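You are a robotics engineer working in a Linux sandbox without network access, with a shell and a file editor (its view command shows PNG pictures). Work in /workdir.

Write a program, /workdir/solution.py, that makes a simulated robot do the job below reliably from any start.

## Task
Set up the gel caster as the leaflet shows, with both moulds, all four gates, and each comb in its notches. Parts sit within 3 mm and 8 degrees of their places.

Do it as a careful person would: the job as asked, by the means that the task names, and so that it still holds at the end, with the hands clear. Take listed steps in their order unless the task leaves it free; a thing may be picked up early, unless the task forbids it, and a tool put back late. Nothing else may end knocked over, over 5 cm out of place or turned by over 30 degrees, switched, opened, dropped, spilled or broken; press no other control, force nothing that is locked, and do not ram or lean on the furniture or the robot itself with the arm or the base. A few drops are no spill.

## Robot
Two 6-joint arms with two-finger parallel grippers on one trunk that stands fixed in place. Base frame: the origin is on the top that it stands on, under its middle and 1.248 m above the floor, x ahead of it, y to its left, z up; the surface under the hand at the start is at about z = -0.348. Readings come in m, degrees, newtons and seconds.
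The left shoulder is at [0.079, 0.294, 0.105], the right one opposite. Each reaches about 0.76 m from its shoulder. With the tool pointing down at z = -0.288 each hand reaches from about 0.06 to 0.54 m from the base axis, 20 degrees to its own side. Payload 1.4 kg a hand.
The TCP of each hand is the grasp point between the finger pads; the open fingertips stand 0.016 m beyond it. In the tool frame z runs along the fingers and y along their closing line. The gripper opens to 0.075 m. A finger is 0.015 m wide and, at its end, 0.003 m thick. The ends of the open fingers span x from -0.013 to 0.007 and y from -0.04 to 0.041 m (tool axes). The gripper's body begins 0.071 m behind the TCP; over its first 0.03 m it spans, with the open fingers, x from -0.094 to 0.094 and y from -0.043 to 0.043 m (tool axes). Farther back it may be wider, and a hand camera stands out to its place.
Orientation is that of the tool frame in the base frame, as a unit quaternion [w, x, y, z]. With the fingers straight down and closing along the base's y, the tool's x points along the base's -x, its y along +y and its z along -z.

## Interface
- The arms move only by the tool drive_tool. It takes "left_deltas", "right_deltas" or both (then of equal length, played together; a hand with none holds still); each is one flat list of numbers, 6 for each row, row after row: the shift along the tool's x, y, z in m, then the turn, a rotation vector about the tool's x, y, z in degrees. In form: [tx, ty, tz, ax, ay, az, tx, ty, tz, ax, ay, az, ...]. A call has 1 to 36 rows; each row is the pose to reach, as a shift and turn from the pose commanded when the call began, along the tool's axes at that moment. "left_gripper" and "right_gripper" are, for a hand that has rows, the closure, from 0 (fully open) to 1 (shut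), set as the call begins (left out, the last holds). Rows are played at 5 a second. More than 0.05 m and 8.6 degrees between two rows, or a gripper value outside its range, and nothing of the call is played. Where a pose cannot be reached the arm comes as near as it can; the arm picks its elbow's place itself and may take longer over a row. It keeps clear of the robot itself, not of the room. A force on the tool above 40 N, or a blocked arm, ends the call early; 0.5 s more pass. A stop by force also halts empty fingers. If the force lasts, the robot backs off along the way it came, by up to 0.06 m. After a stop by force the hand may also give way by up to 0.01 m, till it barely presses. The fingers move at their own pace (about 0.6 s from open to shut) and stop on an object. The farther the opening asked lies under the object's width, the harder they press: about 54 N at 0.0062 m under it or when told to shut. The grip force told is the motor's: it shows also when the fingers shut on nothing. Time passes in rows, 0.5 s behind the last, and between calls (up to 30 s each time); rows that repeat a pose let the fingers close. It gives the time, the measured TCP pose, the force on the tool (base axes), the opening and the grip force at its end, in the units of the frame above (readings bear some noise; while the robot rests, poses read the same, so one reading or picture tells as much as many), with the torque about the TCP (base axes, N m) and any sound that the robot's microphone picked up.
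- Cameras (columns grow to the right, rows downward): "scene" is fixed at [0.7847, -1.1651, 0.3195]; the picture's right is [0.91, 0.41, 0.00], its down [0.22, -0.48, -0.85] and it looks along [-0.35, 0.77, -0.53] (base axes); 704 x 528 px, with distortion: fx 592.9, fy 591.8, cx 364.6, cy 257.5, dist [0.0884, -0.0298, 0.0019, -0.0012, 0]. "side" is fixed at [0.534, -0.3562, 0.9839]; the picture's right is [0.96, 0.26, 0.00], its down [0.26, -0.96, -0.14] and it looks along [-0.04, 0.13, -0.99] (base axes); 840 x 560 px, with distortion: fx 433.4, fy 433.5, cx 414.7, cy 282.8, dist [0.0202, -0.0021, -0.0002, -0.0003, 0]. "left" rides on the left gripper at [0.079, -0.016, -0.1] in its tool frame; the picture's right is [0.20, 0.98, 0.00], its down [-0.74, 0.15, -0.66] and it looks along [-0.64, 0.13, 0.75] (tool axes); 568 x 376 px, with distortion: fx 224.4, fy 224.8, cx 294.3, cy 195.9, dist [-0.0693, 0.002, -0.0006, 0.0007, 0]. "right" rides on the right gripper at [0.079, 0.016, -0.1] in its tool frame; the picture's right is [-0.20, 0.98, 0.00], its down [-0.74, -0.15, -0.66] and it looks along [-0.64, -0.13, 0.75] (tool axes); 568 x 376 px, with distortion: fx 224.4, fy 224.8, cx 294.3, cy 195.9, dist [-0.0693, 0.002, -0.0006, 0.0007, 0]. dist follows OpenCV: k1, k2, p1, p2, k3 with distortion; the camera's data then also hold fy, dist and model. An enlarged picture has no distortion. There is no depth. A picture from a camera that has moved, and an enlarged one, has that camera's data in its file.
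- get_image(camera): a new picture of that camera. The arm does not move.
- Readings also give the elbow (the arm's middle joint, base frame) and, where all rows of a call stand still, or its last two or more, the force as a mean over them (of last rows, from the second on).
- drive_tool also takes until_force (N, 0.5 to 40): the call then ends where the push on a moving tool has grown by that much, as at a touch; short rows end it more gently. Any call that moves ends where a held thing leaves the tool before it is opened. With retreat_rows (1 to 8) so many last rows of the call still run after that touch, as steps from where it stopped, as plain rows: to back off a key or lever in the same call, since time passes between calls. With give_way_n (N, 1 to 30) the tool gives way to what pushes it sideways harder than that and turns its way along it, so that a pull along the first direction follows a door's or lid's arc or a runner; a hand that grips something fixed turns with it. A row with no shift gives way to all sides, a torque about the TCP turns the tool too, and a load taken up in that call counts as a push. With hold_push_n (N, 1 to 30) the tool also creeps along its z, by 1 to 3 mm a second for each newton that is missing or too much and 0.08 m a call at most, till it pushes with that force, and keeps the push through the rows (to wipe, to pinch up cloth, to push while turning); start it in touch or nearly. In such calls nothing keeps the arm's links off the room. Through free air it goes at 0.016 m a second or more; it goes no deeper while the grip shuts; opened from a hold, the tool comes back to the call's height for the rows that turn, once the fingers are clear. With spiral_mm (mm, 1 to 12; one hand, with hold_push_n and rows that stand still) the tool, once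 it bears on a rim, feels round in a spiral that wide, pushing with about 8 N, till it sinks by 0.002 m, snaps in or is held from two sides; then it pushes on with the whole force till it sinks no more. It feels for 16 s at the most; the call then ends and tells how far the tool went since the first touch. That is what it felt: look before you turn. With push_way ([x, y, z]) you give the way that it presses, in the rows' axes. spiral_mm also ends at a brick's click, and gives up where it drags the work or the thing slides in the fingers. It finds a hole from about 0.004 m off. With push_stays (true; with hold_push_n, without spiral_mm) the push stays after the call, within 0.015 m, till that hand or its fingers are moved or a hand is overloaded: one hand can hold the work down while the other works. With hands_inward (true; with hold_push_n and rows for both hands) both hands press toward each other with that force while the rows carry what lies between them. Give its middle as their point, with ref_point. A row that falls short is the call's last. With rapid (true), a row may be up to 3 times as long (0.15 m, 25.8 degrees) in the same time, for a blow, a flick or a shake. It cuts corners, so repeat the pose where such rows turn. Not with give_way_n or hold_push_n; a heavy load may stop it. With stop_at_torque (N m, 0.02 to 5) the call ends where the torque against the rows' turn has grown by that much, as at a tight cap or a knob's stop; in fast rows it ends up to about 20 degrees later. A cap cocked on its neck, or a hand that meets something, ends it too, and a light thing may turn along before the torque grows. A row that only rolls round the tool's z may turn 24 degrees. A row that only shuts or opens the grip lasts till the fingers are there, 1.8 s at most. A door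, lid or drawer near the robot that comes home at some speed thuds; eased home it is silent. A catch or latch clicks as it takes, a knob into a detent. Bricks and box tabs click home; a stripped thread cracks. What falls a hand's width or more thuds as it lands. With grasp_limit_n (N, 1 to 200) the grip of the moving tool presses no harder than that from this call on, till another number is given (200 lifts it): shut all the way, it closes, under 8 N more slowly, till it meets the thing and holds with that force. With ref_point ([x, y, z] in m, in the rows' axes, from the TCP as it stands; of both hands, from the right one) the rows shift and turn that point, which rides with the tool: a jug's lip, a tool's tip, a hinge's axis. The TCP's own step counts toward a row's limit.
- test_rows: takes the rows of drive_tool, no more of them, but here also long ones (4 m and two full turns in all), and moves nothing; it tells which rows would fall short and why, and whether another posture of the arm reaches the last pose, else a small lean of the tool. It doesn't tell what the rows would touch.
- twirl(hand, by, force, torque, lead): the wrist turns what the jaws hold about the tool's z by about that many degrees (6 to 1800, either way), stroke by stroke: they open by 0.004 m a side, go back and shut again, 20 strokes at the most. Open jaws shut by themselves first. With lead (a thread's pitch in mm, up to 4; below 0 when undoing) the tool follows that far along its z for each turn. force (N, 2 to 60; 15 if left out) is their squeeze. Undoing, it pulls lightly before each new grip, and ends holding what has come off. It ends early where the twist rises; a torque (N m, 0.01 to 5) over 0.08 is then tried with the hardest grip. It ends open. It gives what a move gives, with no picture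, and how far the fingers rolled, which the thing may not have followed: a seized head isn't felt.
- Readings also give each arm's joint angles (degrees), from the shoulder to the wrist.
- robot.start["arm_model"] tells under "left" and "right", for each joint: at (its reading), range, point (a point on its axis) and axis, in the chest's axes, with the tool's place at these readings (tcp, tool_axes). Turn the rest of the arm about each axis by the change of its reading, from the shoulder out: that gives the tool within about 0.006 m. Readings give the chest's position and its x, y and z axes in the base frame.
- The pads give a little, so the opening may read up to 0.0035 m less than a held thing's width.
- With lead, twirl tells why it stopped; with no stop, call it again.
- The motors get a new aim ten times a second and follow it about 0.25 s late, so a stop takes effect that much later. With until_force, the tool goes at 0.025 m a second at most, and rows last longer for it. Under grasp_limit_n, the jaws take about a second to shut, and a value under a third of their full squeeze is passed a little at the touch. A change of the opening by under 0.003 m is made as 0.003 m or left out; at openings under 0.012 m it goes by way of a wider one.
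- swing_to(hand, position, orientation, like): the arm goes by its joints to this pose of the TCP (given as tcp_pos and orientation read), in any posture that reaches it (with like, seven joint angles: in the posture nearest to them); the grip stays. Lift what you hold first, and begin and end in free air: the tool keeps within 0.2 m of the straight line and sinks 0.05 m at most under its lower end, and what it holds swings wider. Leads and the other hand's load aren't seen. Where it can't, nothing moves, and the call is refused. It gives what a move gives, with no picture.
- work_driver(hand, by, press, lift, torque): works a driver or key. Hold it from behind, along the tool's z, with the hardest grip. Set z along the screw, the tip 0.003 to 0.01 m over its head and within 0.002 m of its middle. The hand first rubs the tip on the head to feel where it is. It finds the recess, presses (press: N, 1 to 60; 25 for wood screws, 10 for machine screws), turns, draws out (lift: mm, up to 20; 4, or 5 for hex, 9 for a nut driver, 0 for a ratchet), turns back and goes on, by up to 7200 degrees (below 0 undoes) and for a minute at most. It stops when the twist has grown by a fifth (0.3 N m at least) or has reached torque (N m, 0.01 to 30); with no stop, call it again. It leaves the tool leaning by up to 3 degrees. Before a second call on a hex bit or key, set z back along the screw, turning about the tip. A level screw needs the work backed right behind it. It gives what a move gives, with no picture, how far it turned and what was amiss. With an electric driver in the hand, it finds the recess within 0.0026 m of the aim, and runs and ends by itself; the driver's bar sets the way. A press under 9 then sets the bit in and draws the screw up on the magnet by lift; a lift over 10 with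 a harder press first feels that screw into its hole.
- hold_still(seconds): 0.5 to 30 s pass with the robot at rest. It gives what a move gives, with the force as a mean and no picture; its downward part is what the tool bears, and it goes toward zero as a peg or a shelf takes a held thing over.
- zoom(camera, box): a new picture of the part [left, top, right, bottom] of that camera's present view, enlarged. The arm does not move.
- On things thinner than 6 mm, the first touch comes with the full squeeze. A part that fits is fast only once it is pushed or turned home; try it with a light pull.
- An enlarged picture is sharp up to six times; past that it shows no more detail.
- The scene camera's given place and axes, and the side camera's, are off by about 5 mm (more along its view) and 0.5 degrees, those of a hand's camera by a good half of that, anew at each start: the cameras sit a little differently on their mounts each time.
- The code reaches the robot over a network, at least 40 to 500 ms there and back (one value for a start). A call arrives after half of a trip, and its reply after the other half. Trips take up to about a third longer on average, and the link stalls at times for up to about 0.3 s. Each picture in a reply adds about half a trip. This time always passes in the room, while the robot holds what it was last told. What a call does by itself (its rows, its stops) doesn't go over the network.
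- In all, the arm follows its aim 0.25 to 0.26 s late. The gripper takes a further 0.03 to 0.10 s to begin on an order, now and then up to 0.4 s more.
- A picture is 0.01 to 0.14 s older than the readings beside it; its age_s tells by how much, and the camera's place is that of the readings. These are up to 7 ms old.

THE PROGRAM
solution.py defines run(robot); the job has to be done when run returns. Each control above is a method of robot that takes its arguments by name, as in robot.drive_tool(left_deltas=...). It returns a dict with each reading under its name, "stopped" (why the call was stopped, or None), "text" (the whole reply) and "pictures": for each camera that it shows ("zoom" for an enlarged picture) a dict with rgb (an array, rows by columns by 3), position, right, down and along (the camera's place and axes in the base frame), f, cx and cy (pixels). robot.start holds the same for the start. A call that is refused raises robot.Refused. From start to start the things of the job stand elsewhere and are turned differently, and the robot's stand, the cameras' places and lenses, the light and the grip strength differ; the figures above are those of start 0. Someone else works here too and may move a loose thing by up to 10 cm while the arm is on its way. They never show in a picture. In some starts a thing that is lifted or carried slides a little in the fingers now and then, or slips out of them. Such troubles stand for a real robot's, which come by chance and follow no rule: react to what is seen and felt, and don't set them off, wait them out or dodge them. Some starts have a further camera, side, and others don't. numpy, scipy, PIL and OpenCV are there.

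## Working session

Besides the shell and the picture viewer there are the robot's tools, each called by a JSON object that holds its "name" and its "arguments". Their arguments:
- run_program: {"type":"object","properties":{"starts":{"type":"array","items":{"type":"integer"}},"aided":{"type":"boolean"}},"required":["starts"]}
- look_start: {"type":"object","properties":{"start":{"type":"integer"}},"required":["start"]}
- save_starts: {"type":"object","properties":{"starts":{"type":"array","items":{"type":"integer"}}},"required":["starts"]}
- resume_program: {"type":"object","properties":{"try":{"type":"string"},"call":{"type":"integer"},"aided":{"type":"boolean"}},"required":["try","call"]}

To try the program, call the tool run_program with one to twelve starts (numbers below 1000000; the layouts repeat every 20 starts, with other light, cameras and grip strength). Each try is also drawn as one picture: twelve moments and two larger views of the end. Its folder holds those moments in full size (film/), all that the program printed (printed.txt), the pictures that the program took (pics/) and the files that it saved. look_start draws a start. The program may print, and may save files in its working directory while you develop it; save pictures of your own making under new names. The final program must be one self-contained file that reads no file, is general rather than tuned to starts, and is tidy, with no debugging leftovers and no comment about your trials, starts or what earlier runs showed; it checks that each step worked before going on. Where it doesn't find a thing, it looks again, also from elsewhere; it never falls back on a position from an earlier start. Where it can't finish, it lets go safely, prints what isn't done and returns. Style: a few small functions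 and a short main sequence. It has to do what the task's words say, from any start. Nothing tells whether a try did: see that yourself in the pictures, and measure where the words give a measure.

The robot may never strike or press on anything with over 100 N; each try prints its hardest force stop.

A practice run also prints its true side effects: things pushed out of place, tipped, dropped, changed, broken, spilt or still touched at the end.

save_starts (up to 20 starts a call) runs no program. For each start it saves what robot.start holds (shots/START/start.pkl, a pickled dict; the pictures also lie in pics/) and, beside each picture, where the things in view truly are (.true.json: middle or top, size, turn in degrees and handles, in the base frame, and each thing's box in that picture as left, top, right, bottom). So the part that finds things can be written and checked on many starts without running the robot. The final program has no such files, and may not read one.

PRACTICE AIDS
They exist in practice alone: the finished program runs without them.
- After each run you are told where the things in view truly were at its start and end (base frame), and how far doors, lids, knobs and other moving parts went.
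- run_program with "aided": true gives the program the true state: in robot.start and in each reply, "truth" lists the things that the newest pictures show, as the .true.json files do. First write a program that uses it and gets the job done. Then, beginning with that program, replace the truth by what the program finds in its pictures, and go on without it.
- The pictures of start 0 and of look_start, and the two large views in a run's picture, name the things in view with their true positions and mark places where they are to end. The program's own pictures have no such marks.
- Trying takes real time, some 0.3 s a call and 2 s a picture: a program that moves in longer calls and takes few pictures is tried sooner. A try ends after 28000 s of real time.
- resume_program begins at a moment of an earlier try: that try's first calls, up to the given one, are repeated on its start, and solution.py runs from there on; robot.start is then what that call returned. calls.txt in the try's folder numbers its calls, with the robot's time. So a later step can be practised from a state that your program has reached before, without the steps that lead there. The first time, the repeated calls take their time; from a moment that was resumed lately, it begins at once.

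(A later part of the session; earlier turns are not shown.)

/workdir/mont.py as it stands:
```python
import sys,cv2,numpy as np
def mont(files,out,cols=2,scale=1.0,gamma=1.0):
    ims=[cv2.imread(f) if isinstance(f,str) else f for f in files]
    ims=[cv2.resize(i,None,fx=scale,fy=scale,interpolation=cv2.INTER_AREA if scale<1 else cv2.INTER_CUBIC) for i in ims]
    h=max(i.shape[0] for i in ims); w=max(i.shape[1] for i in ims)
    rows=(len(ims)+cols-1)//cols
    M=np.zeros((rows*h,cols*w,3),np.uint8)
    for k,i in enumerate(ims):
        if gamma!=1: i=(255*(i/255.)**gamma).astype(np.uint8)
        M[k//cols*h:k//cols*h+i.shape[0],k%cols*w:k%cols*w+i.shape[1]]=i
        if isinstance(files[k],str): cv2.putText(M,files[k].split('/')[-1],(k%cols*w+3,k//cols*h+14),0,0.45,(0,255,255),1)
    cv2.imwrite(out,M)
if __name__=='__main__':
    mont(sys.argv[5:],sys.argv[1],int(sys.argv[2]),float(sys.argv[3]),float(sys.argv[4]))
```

{"name": "run_program", "arguments": {"starts": [116,301,302,303,304,305,306,307,308,309,311,314]}}

```text
start 116: the program ran to its end; ended at 555 s after 362 calls; force stops 0; side effects: none; picture: runs/023_start116/film.png
truly, at the start (base frame, m): gel mould middle [0.353, -0.155, -0.329], turned 90.0 degrees; casting gate middle [0.409, -0.28, -0.316], turned 90.0 degrees; coarse comb middle [0.409, 0.36, -0.315], turned 90.0 degrees; casting gate middle [0.365, -0.28, -0.316], turned 90.0 degrees; fine comb middle [0.365, 0.36, -0.315], turned 90.0 degrees; gel mould middle [0.353, 0.235, -0.329], turned 90.0 degrees; casting gate middle [0.321, -0.28, -0.316], turned 90.0 degrees; fine comb middle [0.277, 0.36, -0.315], turned 90.0 degrees; casting gate middle [0.277, -0.28, -0.316], turned 90.0 degrees; coarse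 comb middle [0.321, 0.36, -0.315], turned 90.0 degrees; foil cap middle [0.035, -0.225, -0.182], turned -85.0 degrees
truly, at the end (base frame, m): gel mould middle [0.353, -0.015, -0.315], turned 90.0 degrees; casting gate middle [0.407, -0.016, -0.31], turned 90.0 degrees; coarse comb middle [0.353, 0.095, -0.302], turned 90.0 degrees; casting gate middle [0.299, -0.016, -0.31], turned 90.0 degrees; fine comb middle [0.353, -0.015, -0.302], turned 90.0 degrees; gel mould middle [0.353, 0.096, -0.315], turned 90.0 degrees; casting gate middle [0.3, 0.096, -0.31], turned 90.0 degrees; fine comb middle [0.321, 0.096, -0.302], turned 90.0 degrees; casting gate middle [0.407, 0.097, -0.31], turned 90.0 degrees; coarse comb middle [0.321, -0.015, -0.302], turned 90.0 degrees; foil cap middle [0.035, -0.225, -0.182], turned -85.0 degrees; comb holder middle [0.342, 0.36, -0.328], turned 90.0 degrees; remote control middle [-0.02, -0.515, 0.01], turned -98.0 degrees; gate holder middle [0.343, -0.28, -0.334], turned 89.0 degrees
truly, parts that move: film box flap turns from 0 (shut) to 120 (open) degrees: 16 at the start, 16 to 16 on the way, 16 at the end; rear unit fourth drawer slides from 0 (shut) to 300 (open) mm: 0 at the start, 0 to 0 on the way, 0 at the end
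The gel caster is set up.
notes []
looks 126 min score 0.67 median 0.76 real 1001 cpu 130

start 301: the program ran to its end; ended at 595 s after 336 calls; force stops 0; side effects: none; picture: runs/023_start301/film.png
truly, at the start (base frame, m): gel mould middle [0.353, -0.155, -0.329], turned 90.0 degrees; casting gate middle [0.409, -0.28, -0.316], turned 90.0 degrees; coarse comb middle [0.409, 0.36, -0.315], turned 90.0 degrees; casting gate middle [0.365, -0.28, -0.316], turned 90.0 degrees; fine comb middle [0.365, 0.36, -0.315], turned 90.0 degrees; gel mould middle [0.353, 0.235, -0.329], turned 90.0 degrees; casting gate middle [0.321, -0.28, -0.316], turned 90.0 degrees; fine comb middle [0.277, 0.36, -0.315], turned 90.0 degrees; casting gate middle [0.277, -0.28, -0.316], turned 90.0 degrees; coarse comb middle [0.321, 0.36, -0.315], turned 90.0 degrees; foil cap middle [0.035, -0.225, -0.182], turned -85.0 degrees
truly, at the end (base frame, m): gel mould middle [0.353, -0.015, -0.315], turned 90.0 degrees; casting gate middle [0.407, -0.015, -0.31], turned 90.0 degrees; coarse comb middle [0.354, 0.096, -0.302], turned 90.0 degrees; casting gate middle [0.299, -0.016, -0.31], turned 90.0 degrees; fine comb middle [0.321, 0.097, -0.302], turned 90.0 degrees; gel mould middle [0.353, 0.096, -0.315], turned 90.0 degrees; casting gate middle [0.3, 0.096, -0.31], turned 90.0 degrees; fine comb middle [0.353, -0.015, -0.302], turned 90.0 degrees; casting gate middle [0.406, 0.095, -0.31], turned 90.0 degrees; coarse comb middle [0.321, -0.016, -0.302], turned 90.0 degrees; foil cap middle [0.035, -0.225, -0.182], turned -85.0 degrees; remote control middle [-0.02, -0.515, 0.01], turned -98.0 degrees; comb holder middle [0.341, 0.36, -0.328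], turned 90.0 degrees; gate holder middle [0.341, -0.28, -0.334], turned 90.0 degrees
truly, parts that move: film box flap turns from 0 (shut) to 120 (open) degrees: 16 at the start, 16 to 16 on the way, 16 at the end; rear unit fourth drawer slides from 0 (shut) to 300 (open) mm: 0 at the start, 0 to 0 on the way, 0 at the end
The gel caster is set up.
notes []
looks 113 min score 0.69 median 0.73 real 989 cpu 116

start 302: the program ran to its end; ended at 562 s after 371 calls; force stops 0; side effects: none; picture: runs/023_start302/film.png
truly, at the start (base frame, m): gel mould middle [0.353, -0.105, -0.329], turned 90.0 degrees; casting gate middle [0.409, -0.23, -0.316], turned 90.0 degrees; coarse comb middle [0.409, 0.41, -0.315], turned 90.0 degrees; casting gate middle [0.365, -0.23, -0.316], turned 90.0 degrees; fine comb middle [0.365, 0.41, -0.315], turned 90.0 degrees; gel mould middle [0.353, 0.285, -0.329], turned 90.0 degrees; casting gate middle [0.321, -0.23, -0.316], turned 90.0 degrees; fine comb middle [0.277, 0.41, -0.315], turned 90.0 degrees; casting gate middle [0.277, -0.23, -0.316], turned 90.0 degrees; coarse comb middle [0.321, 0.41, -0.315], turned 90.0 degrees; foil cap middle [0.035, -0.175, -0.182], turned -85.0 degrees
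truly, at the end (base frame, m): gel mould middle [0.353, 0.034, -0.315], turned 90.0 degrees; casting gate middle [0.407, 0.146, -0.31], turned 90.0 degrees; coarse comb middle [0.322, 0.033, -0.302], turned 90.0 degrees; casting gate middle [0.407, 0.034, -0.31], turned 90.0 degrees; fine comb middle [0.353, 0.035, -0.302], turned 90.0 degrees; gel mould middle [0.353, 0.146, -0.315], turned 90.0 degrees; casting gate middle [0.299, 0.033, -0.31], turned 90.0 degrees; fine comb middle [0.321, 0.147, -0.302], turned 90.0 degrees; casting gate middle [0.3, 0.147, -0.31], turned 90.0 degrees; coarse comb middle [0.354, 0.145, -0.302], turned 90.0 degrees; foil cap middle [0.035, -0.175, -0.182], turned -85.0 degrees; remote control middle [-0.02, -0.465, 0.01], turned -98.0 degrees; comb holder middle [0.342, 0.41, -0.328], turned 90.0 degrees; gate holder middle [0.341, -0.23, -0.334], turned 90.0 degrees
truly, parts that move: film box flap turns from 0 (shut) to 120 (open) degrees: 16 at the start, 16 to 16 on the way, 16 at the end; rear unit fourth drawer slides from 0 (shut) to 300 (open) mm: 0 at the start, 0 to 0 on the way, 0 at the end
The gel caster is set up.
notes []
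looks 125 min score 0.71 median 0.75 real 994 cpu 127

start 303: the program ran to its end; ended at 563 s after 354 calls; force stops 0; side effects: none; picture: runs/023_start303/film.png
truly, at the start (base frame, m): gel mould middle [0.353, -0.155, -0.329], turned 90.0 degrees; casting gate middle [0.409, -0.28, -0.316], turned 90.0 degrees; coarse comb middle [0.409, 0.36, -0.315], turned 90.0 degrees; casting gate middle [0.365, -0.28, -0.316], turned 90.0 degrees; fine comb middle [0.365, 0.36, -0.315], turned 90.0 degrees; gel mould middle [0.353, 0.235, -0.329], turned 90.0 degrees; casting gate middle [0.321, -0.28, -0.316], turned 90.0 degrees; fine comb middle [0.277, 0.36, -0.315], turned 90.0 degrees; casting gate middle [0.277, -0.28, -0.316], turned 90.0 degrees; coarse comb middle [0.321, 0.36, -0.315], turned 90.0 degrees; foil cap middle [0.035, -0.225, -0.182], turned -85.0 degrees
truly, at the end (base frame, m): gel mould middle [0.353, -0.016, -0.315], turned 90.0 degrees; casting gate middle [0.407, -0.016, -0.31], turned 90.0 degrees; coarse comb middle [0.353, 0.097, -0.302], turned 90.0 degrees; casting gate middle [0.299, -0.017, -0.31], turned 90.0 degrees; fine comb middle [0.321, 0.097, -0.302], turned 90.0 degrees; gel mould middle [0.353, 0.096, -0.315], turned 90.0 degrees; casting gate middle [0.299, 0.095, -0.31], turned 90.0 degrees; fine comb middle [0.353, -0.015, -0.302], turned 90.0 degrees; casting gate middle [0.407, 0.096, -0.31], turned 90.0 degrees; coarse comb middle [0.321, -0.016, -0.302], turned 90.0 degrees; foil cap middle [0.035, -0.225, -0.182], turned -85.0 degrees; remote control middle [-0.02, -0.515, 0.01], turned -98.0 degrees; remote control down key middle [-0.036, -0.501, 0.021], slid to -0.0 (shut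 0.0, open 0.001); remote control timer key middle [-0.022, -0.527, 0.021], slid to -0.0 (shut 0.0, open 0.001); comb holder middle [0.344, 0.36, -0.328], turned 90.0 degrees; gate holder middle [0.344, -0.28, -0.334], turned 90.0 degrees
truly, parts that move: remote control down key slides from 0 (shut) to 1 (open) mm: -0 at the start, -0 to -0 on the way, -0 at the end; remote control timer key slides from 0 (shut) to 1 (open) mm: -0 at the start, -0 to -0 on the way, -0 at the end; film box flap turns from 0 (shut) to 120 (open) degrees: 16 at the start, 16 to 16 on the way, 16 at the end; rear unit fourth drawer slides from 0 (shut) to 300 (open) mm: 0 at the start, 0 to 0 on the way, 0 at the end
The gel caster is set up.
notes []
looks 122 min score 0.68 median 0.75 real 979 cpu 119

start 304: the program ran to its end; ended at 559 s after 385 calls; force stops 0; side effects: none; picture: runs/023_start304/film.png
truly, at the start (base frame, m): gel mould middle [0.297, 0.105, 0.019], turned -90.0 degrees; casting gate middle [0.241, 0.23, 0.032], turned -90.0 degrees; coarse comb middle [0.241, -0.41, 0.033], turned -90.0 degrees; casting gate middle [0.285, 0.23, 0.032], turned -90.0 degrees; fine comb middle [0.285, -0.41, 0.033], turned -90.0 degrees; gel mould middle [0.297, -0.285, 0.019], turned -90.0 degrees; casting gate middle [0.329, 0.23, 0.032], turned -90.0 degrees; fine comb middle [0.373, -0.41, 0.033], turned -90.0 degrees; casting gate middle [0.373, 0.23, 0.032], turned -90.0 degrees; coarse comb middle [0.329, -0.41, 0.033], turned -90.0 degrees; gate holder middle [0.307, 0.23, 0.014], turned -90.0 degrees; comb holder middle [0.307, -0.41, 0.02], turned -90.0 degrees; gel caster middle [0.288, -0.09, 0.023], turned -90.0 degrees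; gel kit tray middle [0.307, -0.09, 0.006], turned -90.0 degrees; leaflet middle [0.26, 0.607, 0.133], turned -68.0 degrees; foil cap middle [0.615, 0.175, 0.166], turned 95.0 degrees
truly, at the end (base frame, m): gel mould middle [0.298, -0.033, 0.033], turned -90.0 degrees; casting gate middle [0.243, -0.145, 0.038], turned -90.0 degrees; coarse comb middle [0.297, -0.146, 0.046], turned -91.0 degrees; casting gate middle [0.244, -0.033, 0.038], turned -90.0 degrees; fine comb middle [0.298, -0.034, 0.046], turned -90.0 degrees; gel mould middle [0.297, -0.146, 0.033], turned -90.0 degrees; casting gate middle [0.35, -0.147, 0.038], turned -90.0 degrees; fine comb middle [0.329, -0.147, 0.046], turned -90.0 degrees; casting gate middle [0.351, -0.033, 0.038], turned -90.0 degrees; coarse comb middle [0.329, -0.034, 0.046], turned -90.0 degrees; comb holder middle [0.31, -0.41, 0.02], turned -90.0 degrees; gate holder middle [0.311, 0.23, 0.014], turned -89.0 degrees; foil cap middle [0.615, 0.175, 0.166], turned 95.0 degrees; conical flask middle [0.615, 0.175, 0.088], turned 95.0 degrees; gel caster middle [0.288, -0.09, 0.023], turned -90.0 degrees; gel kit tray middle [0.307, -0.09, 0.006], turned -90.0 degrees
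truly, parts that move: film box flap turns from 0 (shut) to 120 (open) degrees: 16 at the start, 16 to 16 on the way, 16 at the end; rear unit fourth drawer slides from 0 (shut) to 300 (open) mm: 0 at the start, 0 to 0 on the way, 0 at the end
The gel caster is set up.
notes []
looks 130 min score 0.70 median 0.75 real 1020 cpu 136

start 305: the program ran to its end; ended at 615 s after 354 calls; force stops 0; side effects: none; picture: runs/023_start305/film.png
truly, at the start (base frame, m): gel mould middle [0.353, -0.155, -0.329], turned 90.0 degrees; casting gate middle [0.409, -0.28, -0.316], turned 90.0 degrees; coarse comb middle [0.409, 0.36, -0.315], turned 90.0 degrees; casting gate middle [0.365, -0.28, -0.316], turned 90.0 degrees; fine comb middle [0.365, 0.36, -0.315], turned 90.0 degrees; gel mould middle [0.353, 0.235, -0.329], turned 90.0 degrees; casting gate middle [0.321, -0.28, -0.316], turned 90.0 degrees; fine comb middle [0.277, 0.36, -0.315], turned 90.0 degrees; casting gate middle [0.277, -0.28, -0.316], turned 90.0 degrees; coarse comb middle [0.321, 0.36, -0.315], turned 90.0 degrees; foil cap middle [0.035, -0.225, -0.182], turned -85.0 degrees
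truly, at the end (base frame, m): gel mould middle [0.354, -0.016, -0.315], turned 90.0 degrees; casting gate middle [0.407, -0.016, -0.31], turned 90.0 degrees; coarse comb middle [0.354, 0.096, -0.302], turned 90.0 degrees; casting gate middle [0.299, -0.016, -0.31], turned 90.0 degrees; fine comb middle [0.321, 0.097, -0.302], turned 90.0 degrees; gel mould middle [0.353, 0.096, -0.315], turned 90.0 degrees; casting gate middle [0.3, 0.097, -0.31], turned 90.0 degrees; fine comb middle [0.354, -0.016, -0.302], turned 90.0 degrees; casting gate middle [0.407, 0.096, -0.31], turned 90.0 degrees; coarse comb middle [0.322, -0.017, -0.302], turned 90.0 degrees; foil cap middle [0.035, -0.225, -0.182], turned -85.0 degrees; remote control middle [-0.02, -0.515, 0.01], turned -98.0 degrees; comb holder middle [0.341, 0.36, -0.328], turned 90.0 degrees; gate holder middle [0.342, -0.28, -0.334], turned 90.0 degrees
truly, parts that move: film box flap turns from 0 (shut) to 120 (open) degrees: 16 at the start, 16 to 16 on the way, 16 at the end
The gel caster is set up.
notes ['#304 jam fine comb']
looks 122 min score 0.67 median 0.76 real 1028 cpu 119

start 306: the program ran to its end; ended at 539 s after 363 calls; force stops 0; side effects: none; picture: runs/023_start306/film.png
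truly, at the start (base frame, m): gel mould middle [0.353, -0.255, -0.329], turned 90.0 degrees; casting gate middle [0.409, -0.38, -0.316], turned 90.0 degrees; coarse comb middle [0.409, 0.26, -0.315], turned 90.0 degrees; casting gate middle [0.365, -0.38, -0.316], turned 90.0 degrees; fine comb middle [0.365, 0.26, -0.315], turned 90.0 degrees; gel mould middle [0.353, 0.135, -0.329], turned 90.0 degrees; casting gate middle [0.321, -0.38, -0.316], turned 90.0 degrees; fine comb middle [0.277, 0.26, -0.315], turned 90.0 degrees; casting gate middle [0.277, -0.38, -0.316], turned 90.0 degrees; coarse comb middle [0.321, 0.26, -0.315], turned 90.0 degrees; foil cap middle [0.035, -0.325, -0.182], turned -85.0 degrees
truly, at the end (base frame, m): gel mould middle [0.354, -0.117, -0.315], turned 90.0 degrees; casting gate middle [0.407, -0.117, -0.31], turned 90.0 degrees; coarse comb middle [0.353, -0.005, -0.302], turned 90.0 degrees; casting gate middle [0.406, -0.005, -0.31], turned 90.0 degrees; fine comb middle [0.321, -0.003, -0.302], turned 90.0 degrees; gel mould middle [0.353, -0.004, -0.315], turned 90.0 degrees; casting gate middle [0.3, -0.116, -0.31], turned 90.0 degrees; fine comb middle [0.354, -0.117, -0.302], turned 90.0 degrees; casting gate middle [0.299, -0.005, -0.31], turned 90.0 degrees; coarse comb middle [0.322, -0.118, -0.302], turned 90.0 degrees; foil cap middle [0.035, -0.325, -0.182], turned -85.0 degrees; remote control middle [-0.02, -0.615, 0.01], turned -98.0 degrees; comb holder middle [0.341, 0.26, -0.328], turned 90.0 degrees; gate holder middle [0.345, -0.38, -0.334], turned 90.0 degrees
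truly, parts that move: film box flap turns from 0 (shut) to 120 (open) degrees: 16 at the start, 16 to 16 on the way, 16 at the end
The gel caster is set up.
notes ['refined gate rack 0.66>0.75', 'refined gate rack 0.65>0.73']
looks 127 min score 0.66 median 0.76 real 962 cpu 120

start 307: the program ran to its end; ended at 422 s after 249 calls; force stops 0; side effects: none; picture: runs/023_start307/film.png
truly, at the start (base frame, m): gel mould middle [0.353, -0.155, -0.329], turned 90.0 degrees; casting gate middle [0.409, -0.28, -0.316], turned 90.0 degrees; coarse comb middle [0.409, 0.36, -0.315], turned 90.0 degrees; casting gate middle [0.365, -0.28, -0.316], turned 90.0 degrees; fine comb middle [0.365, 0.36, -0.315], turned 90.0 degrees; gel mould middle [0.353, 0.235, -0.329], turned 90.0 degrees; casting gate middle [0.321, -0.28, -0.316], turned 90.0 degrees; fine comb middle [0.277, 0.36, -0.315], turned 90.0 degrees; casting gate middle [0.277, -0.28, -0.316], turned 90.0 degrees; coarse comb middle [0.321, 0.36, -0.315], turned 90.0 degrees; foil cap middle [0.035, -0.225, -0.182], turned -85.0 degrees
truly, at the end (base frame, m): gel mould middle [0.353, -0.016, -0.315], turned 90.0 degrees; casting gate middle [0.407, -0.016, -0.31], turned 89.0 degrees; coarse comb middle [0.409, 0.36, -0.315], turned 90.0 degrees; casting gate middle [0.3, 0.097, -0.31], turned 90.0 degrees; fine comb middle [0.365, 0.36, -0.315], turned 90.0 degrees; gel mould middle [0.353, 0.096, -0.315], turned 90.0 degrees; casting gate middle [0.407, 0.097, -0.31], turned 90.0 degrees; fine comb middle [0.277, 0.36, -0.315], turned 90.0 degrees; casting gate middle [0.275, -0.28, -0.316], turned 90.0 degrees; coarse comb middle [0.321, 0.36, -0.315], turned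 90.0 degrees; foil cap middle [0.035, -0.225, -0.182], turned -85.0 degrees; remote control middle [-0.02, -0.515, 0.01], turned -98.0 degrees; comb holder middle [0.343, 0.36, -0.328], turned 90.0 degrees; gate holder middle [0.341, -0.28, -0.334], turned 90.0 degrees
truly, parts that move: rear unit fourth drawer slides from 0 (shut) to 300 (open) mm: 0 at the start, 0 to 0 on the way, 0 at the end; film box flap turns from 0 (shut) to 120 (open) degrees: 16 at the start, 16 to 16 on the way, 16 at the end
Stopped: no hand reaches a gate and its place.
Not in place: gate, coarse comb, fine comb, fine comb, coarse comb
notes ['refined gate rack 0.63>0.68', '#136 find gate rack', 'refined gate rack 0.62>0.65', '#154 find gate rack', 'refined gate rack 0.64>0.69', 'refined gate rack 0.65>0.70', '#176 find gate rack', 'refined gate rack 0.65>0.69', 'refined gate rack 0.60>0.63']
looks 73 min score 0.58 median 0.72 real 748 cpu 127

start 308: the program ran to its end; ended at 609 s after 370 calls; force stops 0; side effects: none; picture: runs/023_start308/film.png
truly, at the start (base frame, m): gel mould middle [0.403, -0.205, -0.329], turned 90.0 degrees; casting gate middle [0.459, -0.33, -0.316], turned 90.0 degrees; coarse comb middle [0.459, 0.31, -0.315], turned 90.0 degrees; casting gate middle [0.415, -0.33, -0.316], turned 90.0 degrees; fine comb middle [0.415, 0.31, -0.315], turned 90.0 degrees; gel mould middle [0.403, 0.185, -0.329], turned 90.0 degrees; casting gate middle [0.371, -0.33, -0.316], turned 90.0 degrees; fine comb middle [0.327, 0.31, -0.315], turned 90.0 degrees; casting gate middle [0.327, -0.33, -0.316], turned 90.0 degrees; coarse comb middle [0.371, 0.31, -0.315], turned 90.0 degrees; foil cap middle [0.085, -0.275, -0.182], turned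 -85.0 degrees
truly, at the end (base frame, m): gel mould middle [0.403, -0.067, -0.315], turned 90.0 degrees; casting gate middle [0.457, -0.066, -0.31], turned 90.0 degrees; coarse comb middle [0.403, 0.045, -0.302], turned 90.0 degrees; casting gate middle [0.349, -0.067, -0.31], turned 90.0 degrees; fine comb middle [0.371, 0.048, -0.302], turned 90.0 degrees; gel mould middle [0.403, 0.046, -0.315], turned 90.0 degrees; casting gate middle [0.457, 0.046, -0.31], turned 90.0 degrees; fine comb middle [0.403, -0.067, -0.302], turned 90.0 degrees; casting gate middle [0.35, 0.046, -0.31], turned 90.0 degrees; coarse comb middle [0.371, -0.066, -0.302], turned 90.0 degrees; foil cap middle [0.085, -0.275, -0.182], turned -85.0 degrees; remote control middle [0.03, -0.565, 0.01], turned -98.0 degrees; comb holder middle [0.394, 0.31, -0.328], turned 91.0 degrees; gate holder middle [0.392, -0.33, -0.334], turned 90.0 degrees
truly, parts that move: spray bottle trigger turns from 0 (shut) to 22 (open) degrees: -0 at the start, -0 to -0 on the way, -0 at the end; rear unit fourth drawer slides from 0 (shut) to 300 (open) mm: 0 at the start, 0 to 0 on the way, 0 at the end; film box flap turns from 0 (shut) to 120 (open) degrees: 16 at the start, 16 to 16 on the way, 16 at the end
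The gel caster is set up.
notes []
looks 131 min score 0.66 median 0.75 real 1027 cpu 123

start 309: the program ran to its end; ended at 531 s after 346 calls; force stops 0; side effects: none; picture: runs/023_start309/film.png
truly, at the start (base frame, m): gel mould middle [0.297, 0.205, 0.019], turned -90.0 degrees; casting gate middle [0.241, 0.33, 0.032], turned -90.0 degrees; coarse comb middle [0.241, -0.31, 0.033], turned -90.0 degrees; casting gate middle [0.285, 0.33, 0.032], turned -90.0 degrees; fine comb middle [0.285, -0.31, 0.033], turned -90.0 degrees; gel mould middle [0.297, -0.185, 0.019], turned -90.0 degrees; casting gate middle [0.329, 0.33, 0.032], turned -90.0 degrees; fine comb middle [0.373, -0.31, 0.033], turned -90.0 degrees; casting gate middle [0.373, 0.33, 0.032], turned -90.0 degrees; coarse comb middle [0.329, -0.31, 0.033], turned -90.0 degrees; comb holder middle [0.307, -0.31, 0.02], turned -90.0 degrees; gate holder middle [0.307, 0.33, 0.014], turned -90.0 degrees; foil cap middle [0.615, 0.275, 0.166], turned 95.0 degrees; gel caster middle [0.288, 0.01, 0.023], turned -90.0 degrees; gel kit tray middle [0.307, 0.01, 0.006], turned -90.0 degrees; conical flask middle [0.615, 0.275, 0.088], turned 95.0 degrees
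truly, at the end (base frame, m): gel mould middle [0.297, 0.066, 0.033], turned -90.0 degrees; casting gate middle [0.351, 0.067, 0.038], turned -90.0 degrees; coarse comb middle [0.298, -0.046, 0.046], turned -90.0 degrees; casting gate middle [0.35, -0.045, 0.038], turned -90.0 degrees; fine comb middle [0.33, -0.046, 0.046], turned -90.0 degrees; gel mould middle [0.297, -0.046, 0.033], turned -90.0 degrees; casting gate middle [0.243, -0.045, 0.038], turned -90.0 degrees; fine comb middle [0.298, 0.066, 0.046], turned -90.0 degrees; casting gate middle [0.244, 0.067, 0.038], turned -90.0 degrees; coarse comb middle [0.329, 0.065, 0.046], turned -90.0 degrees; comb holder middle [0.313, -0.31, 0.02], turned -90.0 degrees; gate holder middle [0.31, 0.33, 0.014], turned -89.0 degrees; foil cap middle [0.615, 0.275, 0.166], turned 95.0 degrees; conical flask middle [0.615, 0.275, 0.088], turned 95.0 degrees; gel caster middle [0.288, 0.01, 0.023], turned -90.0 degrees; gel kit tray middle [0.307, 0.01, 0.006], turned -90.0 degrees
truly, parts that move: film box flap turns from 0 (shut) to 120 (open) degrees: 16 at the start, 16 to 16 on the way, 16 at the end; rear unit fourth drawer slides from 0 (shut) to 300 (open) mm: 0 at the start, 0 to 0 on the way, 0 at the end
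The gel caster is set up.
notes []
looks 119 min score 0.70 median 0.75 real 980 cpu 138

start 311: the program ran to its end; ended at 670 s after 380 calls; force stops 0; side effects: none; picture: runs/023_start311/film.png
truly, at the start (base frame, m): gel mould middle [0.403, -0.155, -0.329], turned 90.0 degrees; casting gate middle [0.459, -0.28, -0.316], turned 90.0 degrees; coarse comb middle [0.459, 0.36, -0.315], turned 90.0 degrees; casting gate middle [0.415, -0.28, -0.316], turned 90.0 degrees; fine comb middle [0.415, 0.36, -0.315], turned 90.0 degrees; gel mould middle [0.403, 0.235, -0.329], turned 90.0 degrees; casting gate middle [0.371, -0.28, -0.316], turned 90.0 degrees; fine comb middle [0.327, 0.36, -0.315], turned 90.0 degrees; casting gate middle [0.327, -0.28, -0.316], turned 90.0 degrees; coarse comb middle [0.371, 0.36, -0.315], turned 90.0 degrees; foil cap middle [0.085, -0.225, -0.182], turned -85.0 degrees
truly, at the end (base frame, m): gel mould middle [0.403, -0.016, -0.315], turned 90.0 degrees; casting gate middle [0.35, -0.017, -0.31], turned 90.0 degrees; coarse comb middle [0.404, 0.096, -0.302], turned 90.0 degrees; casting gate middle [0.457, 0.096, -0.31], turned 90.0 degrees; fine comb middle [0.372, 0.098, -0.302], turned 90.0 degrees; gel mould middle [0.404, 0.097, -0.315], turned 90.0 degrees; casting gate middle [0.457, -0.016, -0.31], turned 90.0 degrees; fine comb middle [0.403, -0.015, -0.302], turned 90.0 degrees; casting gate middle [0.35, 0.096, -0.31], turned 90.0 degrees; coarse comb middle [0.371, -0.015, -0.302], turned 90.0 degrees; foil cap middle [0.085, -0.225, -0.182], turned -85.0 degrees; remote control middle [0.03, -0.515, 0.01], turned -98.0 degrees; comb holder middle [0.393, 0.36, -0.328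], turned 90.0 degrees; gate holder middle [0.395, -0.28, -0.334], turned 91.0 degrees
truly, parts that move: rear unit fourth drawer slides from 0 (shut) to 300 (open) mm: 0 at the start, 0 to 0 on the way, 0 at the end; film box flap turns from 0 (shut) to 120 (open) degrees: 16 at the start, 16 to 16 on the way, 16 at the end
The gel caster is set up.
notes []
looks 131 min score 0.69 median 0.74 real 1098 cpu 131

start 314: the program ran to its end; ended at 654 s after 436 calls; force stops 0; side effects: none; picture: runs/023_start314/film.png
truly, at the start (base frame, m): gel mould middle [0.353, -0.105, -0.329], turned 90.0 degrees; casting gate middle [0.409, -0.23, -0.316], turned 90.0 degrees; coarse comb middle [0.409, 0.41, -0.315], turned 90.0 degrees; casting gate middle [0.365, -0.23, -0.316], turned 90.0 degrees; fine comb middle [0.365, 0.41, -0.315], turned 90.0 degrees; gel mould middle [0.353, 0.285, -0.329], turned 90.0 degrees; casting gate middle [0.321, -0.23, -0.316], turned 90.0 degrees; fine comb middle [0.277, 0.41, -0.315], turned 90.0 degrees; casting gate middle [0.277, -0.23, -0.316], turned 90.0 degrees; coarse comb middle [0.321, 0.41, -0.315], turned 90.0 degrees
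truly, at the end (base frame, m): gel mould middle [0.343, 0.029, -0.303], turned 85.0 degrees; casting gate middle [0.409, -0.23, -0.316], turned 90.0 degrees; coarse comb middle [0.409, 0.41, -0.315], turned 90.0 degrees; casting gate middle [0.365, -0.23, -0.316], turned 90.0 degrees; fine comb middle [0.365, 0.41, -0.315], turned 90.0 degrees; gel mould middle [0.353, 0.146, -0.315], turned 90.0 degrees; casting gate middle [0.321, -0.23, -0.316], turned 90.0 degrees; fine comb middle [0.277, 0.41, -0.315], turned 90.0 degrees; casting gate middle [0.277, -0.23, -0.316], turned 90.0 degrees; coarse comb middle [0.321, 0.41, -0.315], turned 90.0 degrees; remote control middle [-0.02, -0.465, 0.01], turned -98.0 degrees; gate holder middle [0.343, -0.23, -0.334], turned 90.0 degrees
truly, parts that move: film box flap turns from 0 (shut) to 120 (open) degrees: 16 at the start, 16 to 16 on the way, 16 at the end; rear unit fourth drawer slides from 0 (shut) to 300 (open) mm: 0 at the start, 0 to 0 on the way, 0 at the end
Stopped: the mould is nowhere to be seen.
Not in place: mould, gate, gate, gate, gate, coarse comb, fine comb, fine comb, coarse comb
notes ['#43 stopped in row 3 (right hand): the held thing left the tool; the commanded pose is now the', '#48 find mould', '#112 find mould', '#147 find mould', '#182 find mould', '#218 find mould', '#253 find mould', '#288 find mould', '#323 find mould', '#358 find mould', '#393 find mould']
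looks 26 min score 0.45 median 0.71 real 1107 cpu 215
```

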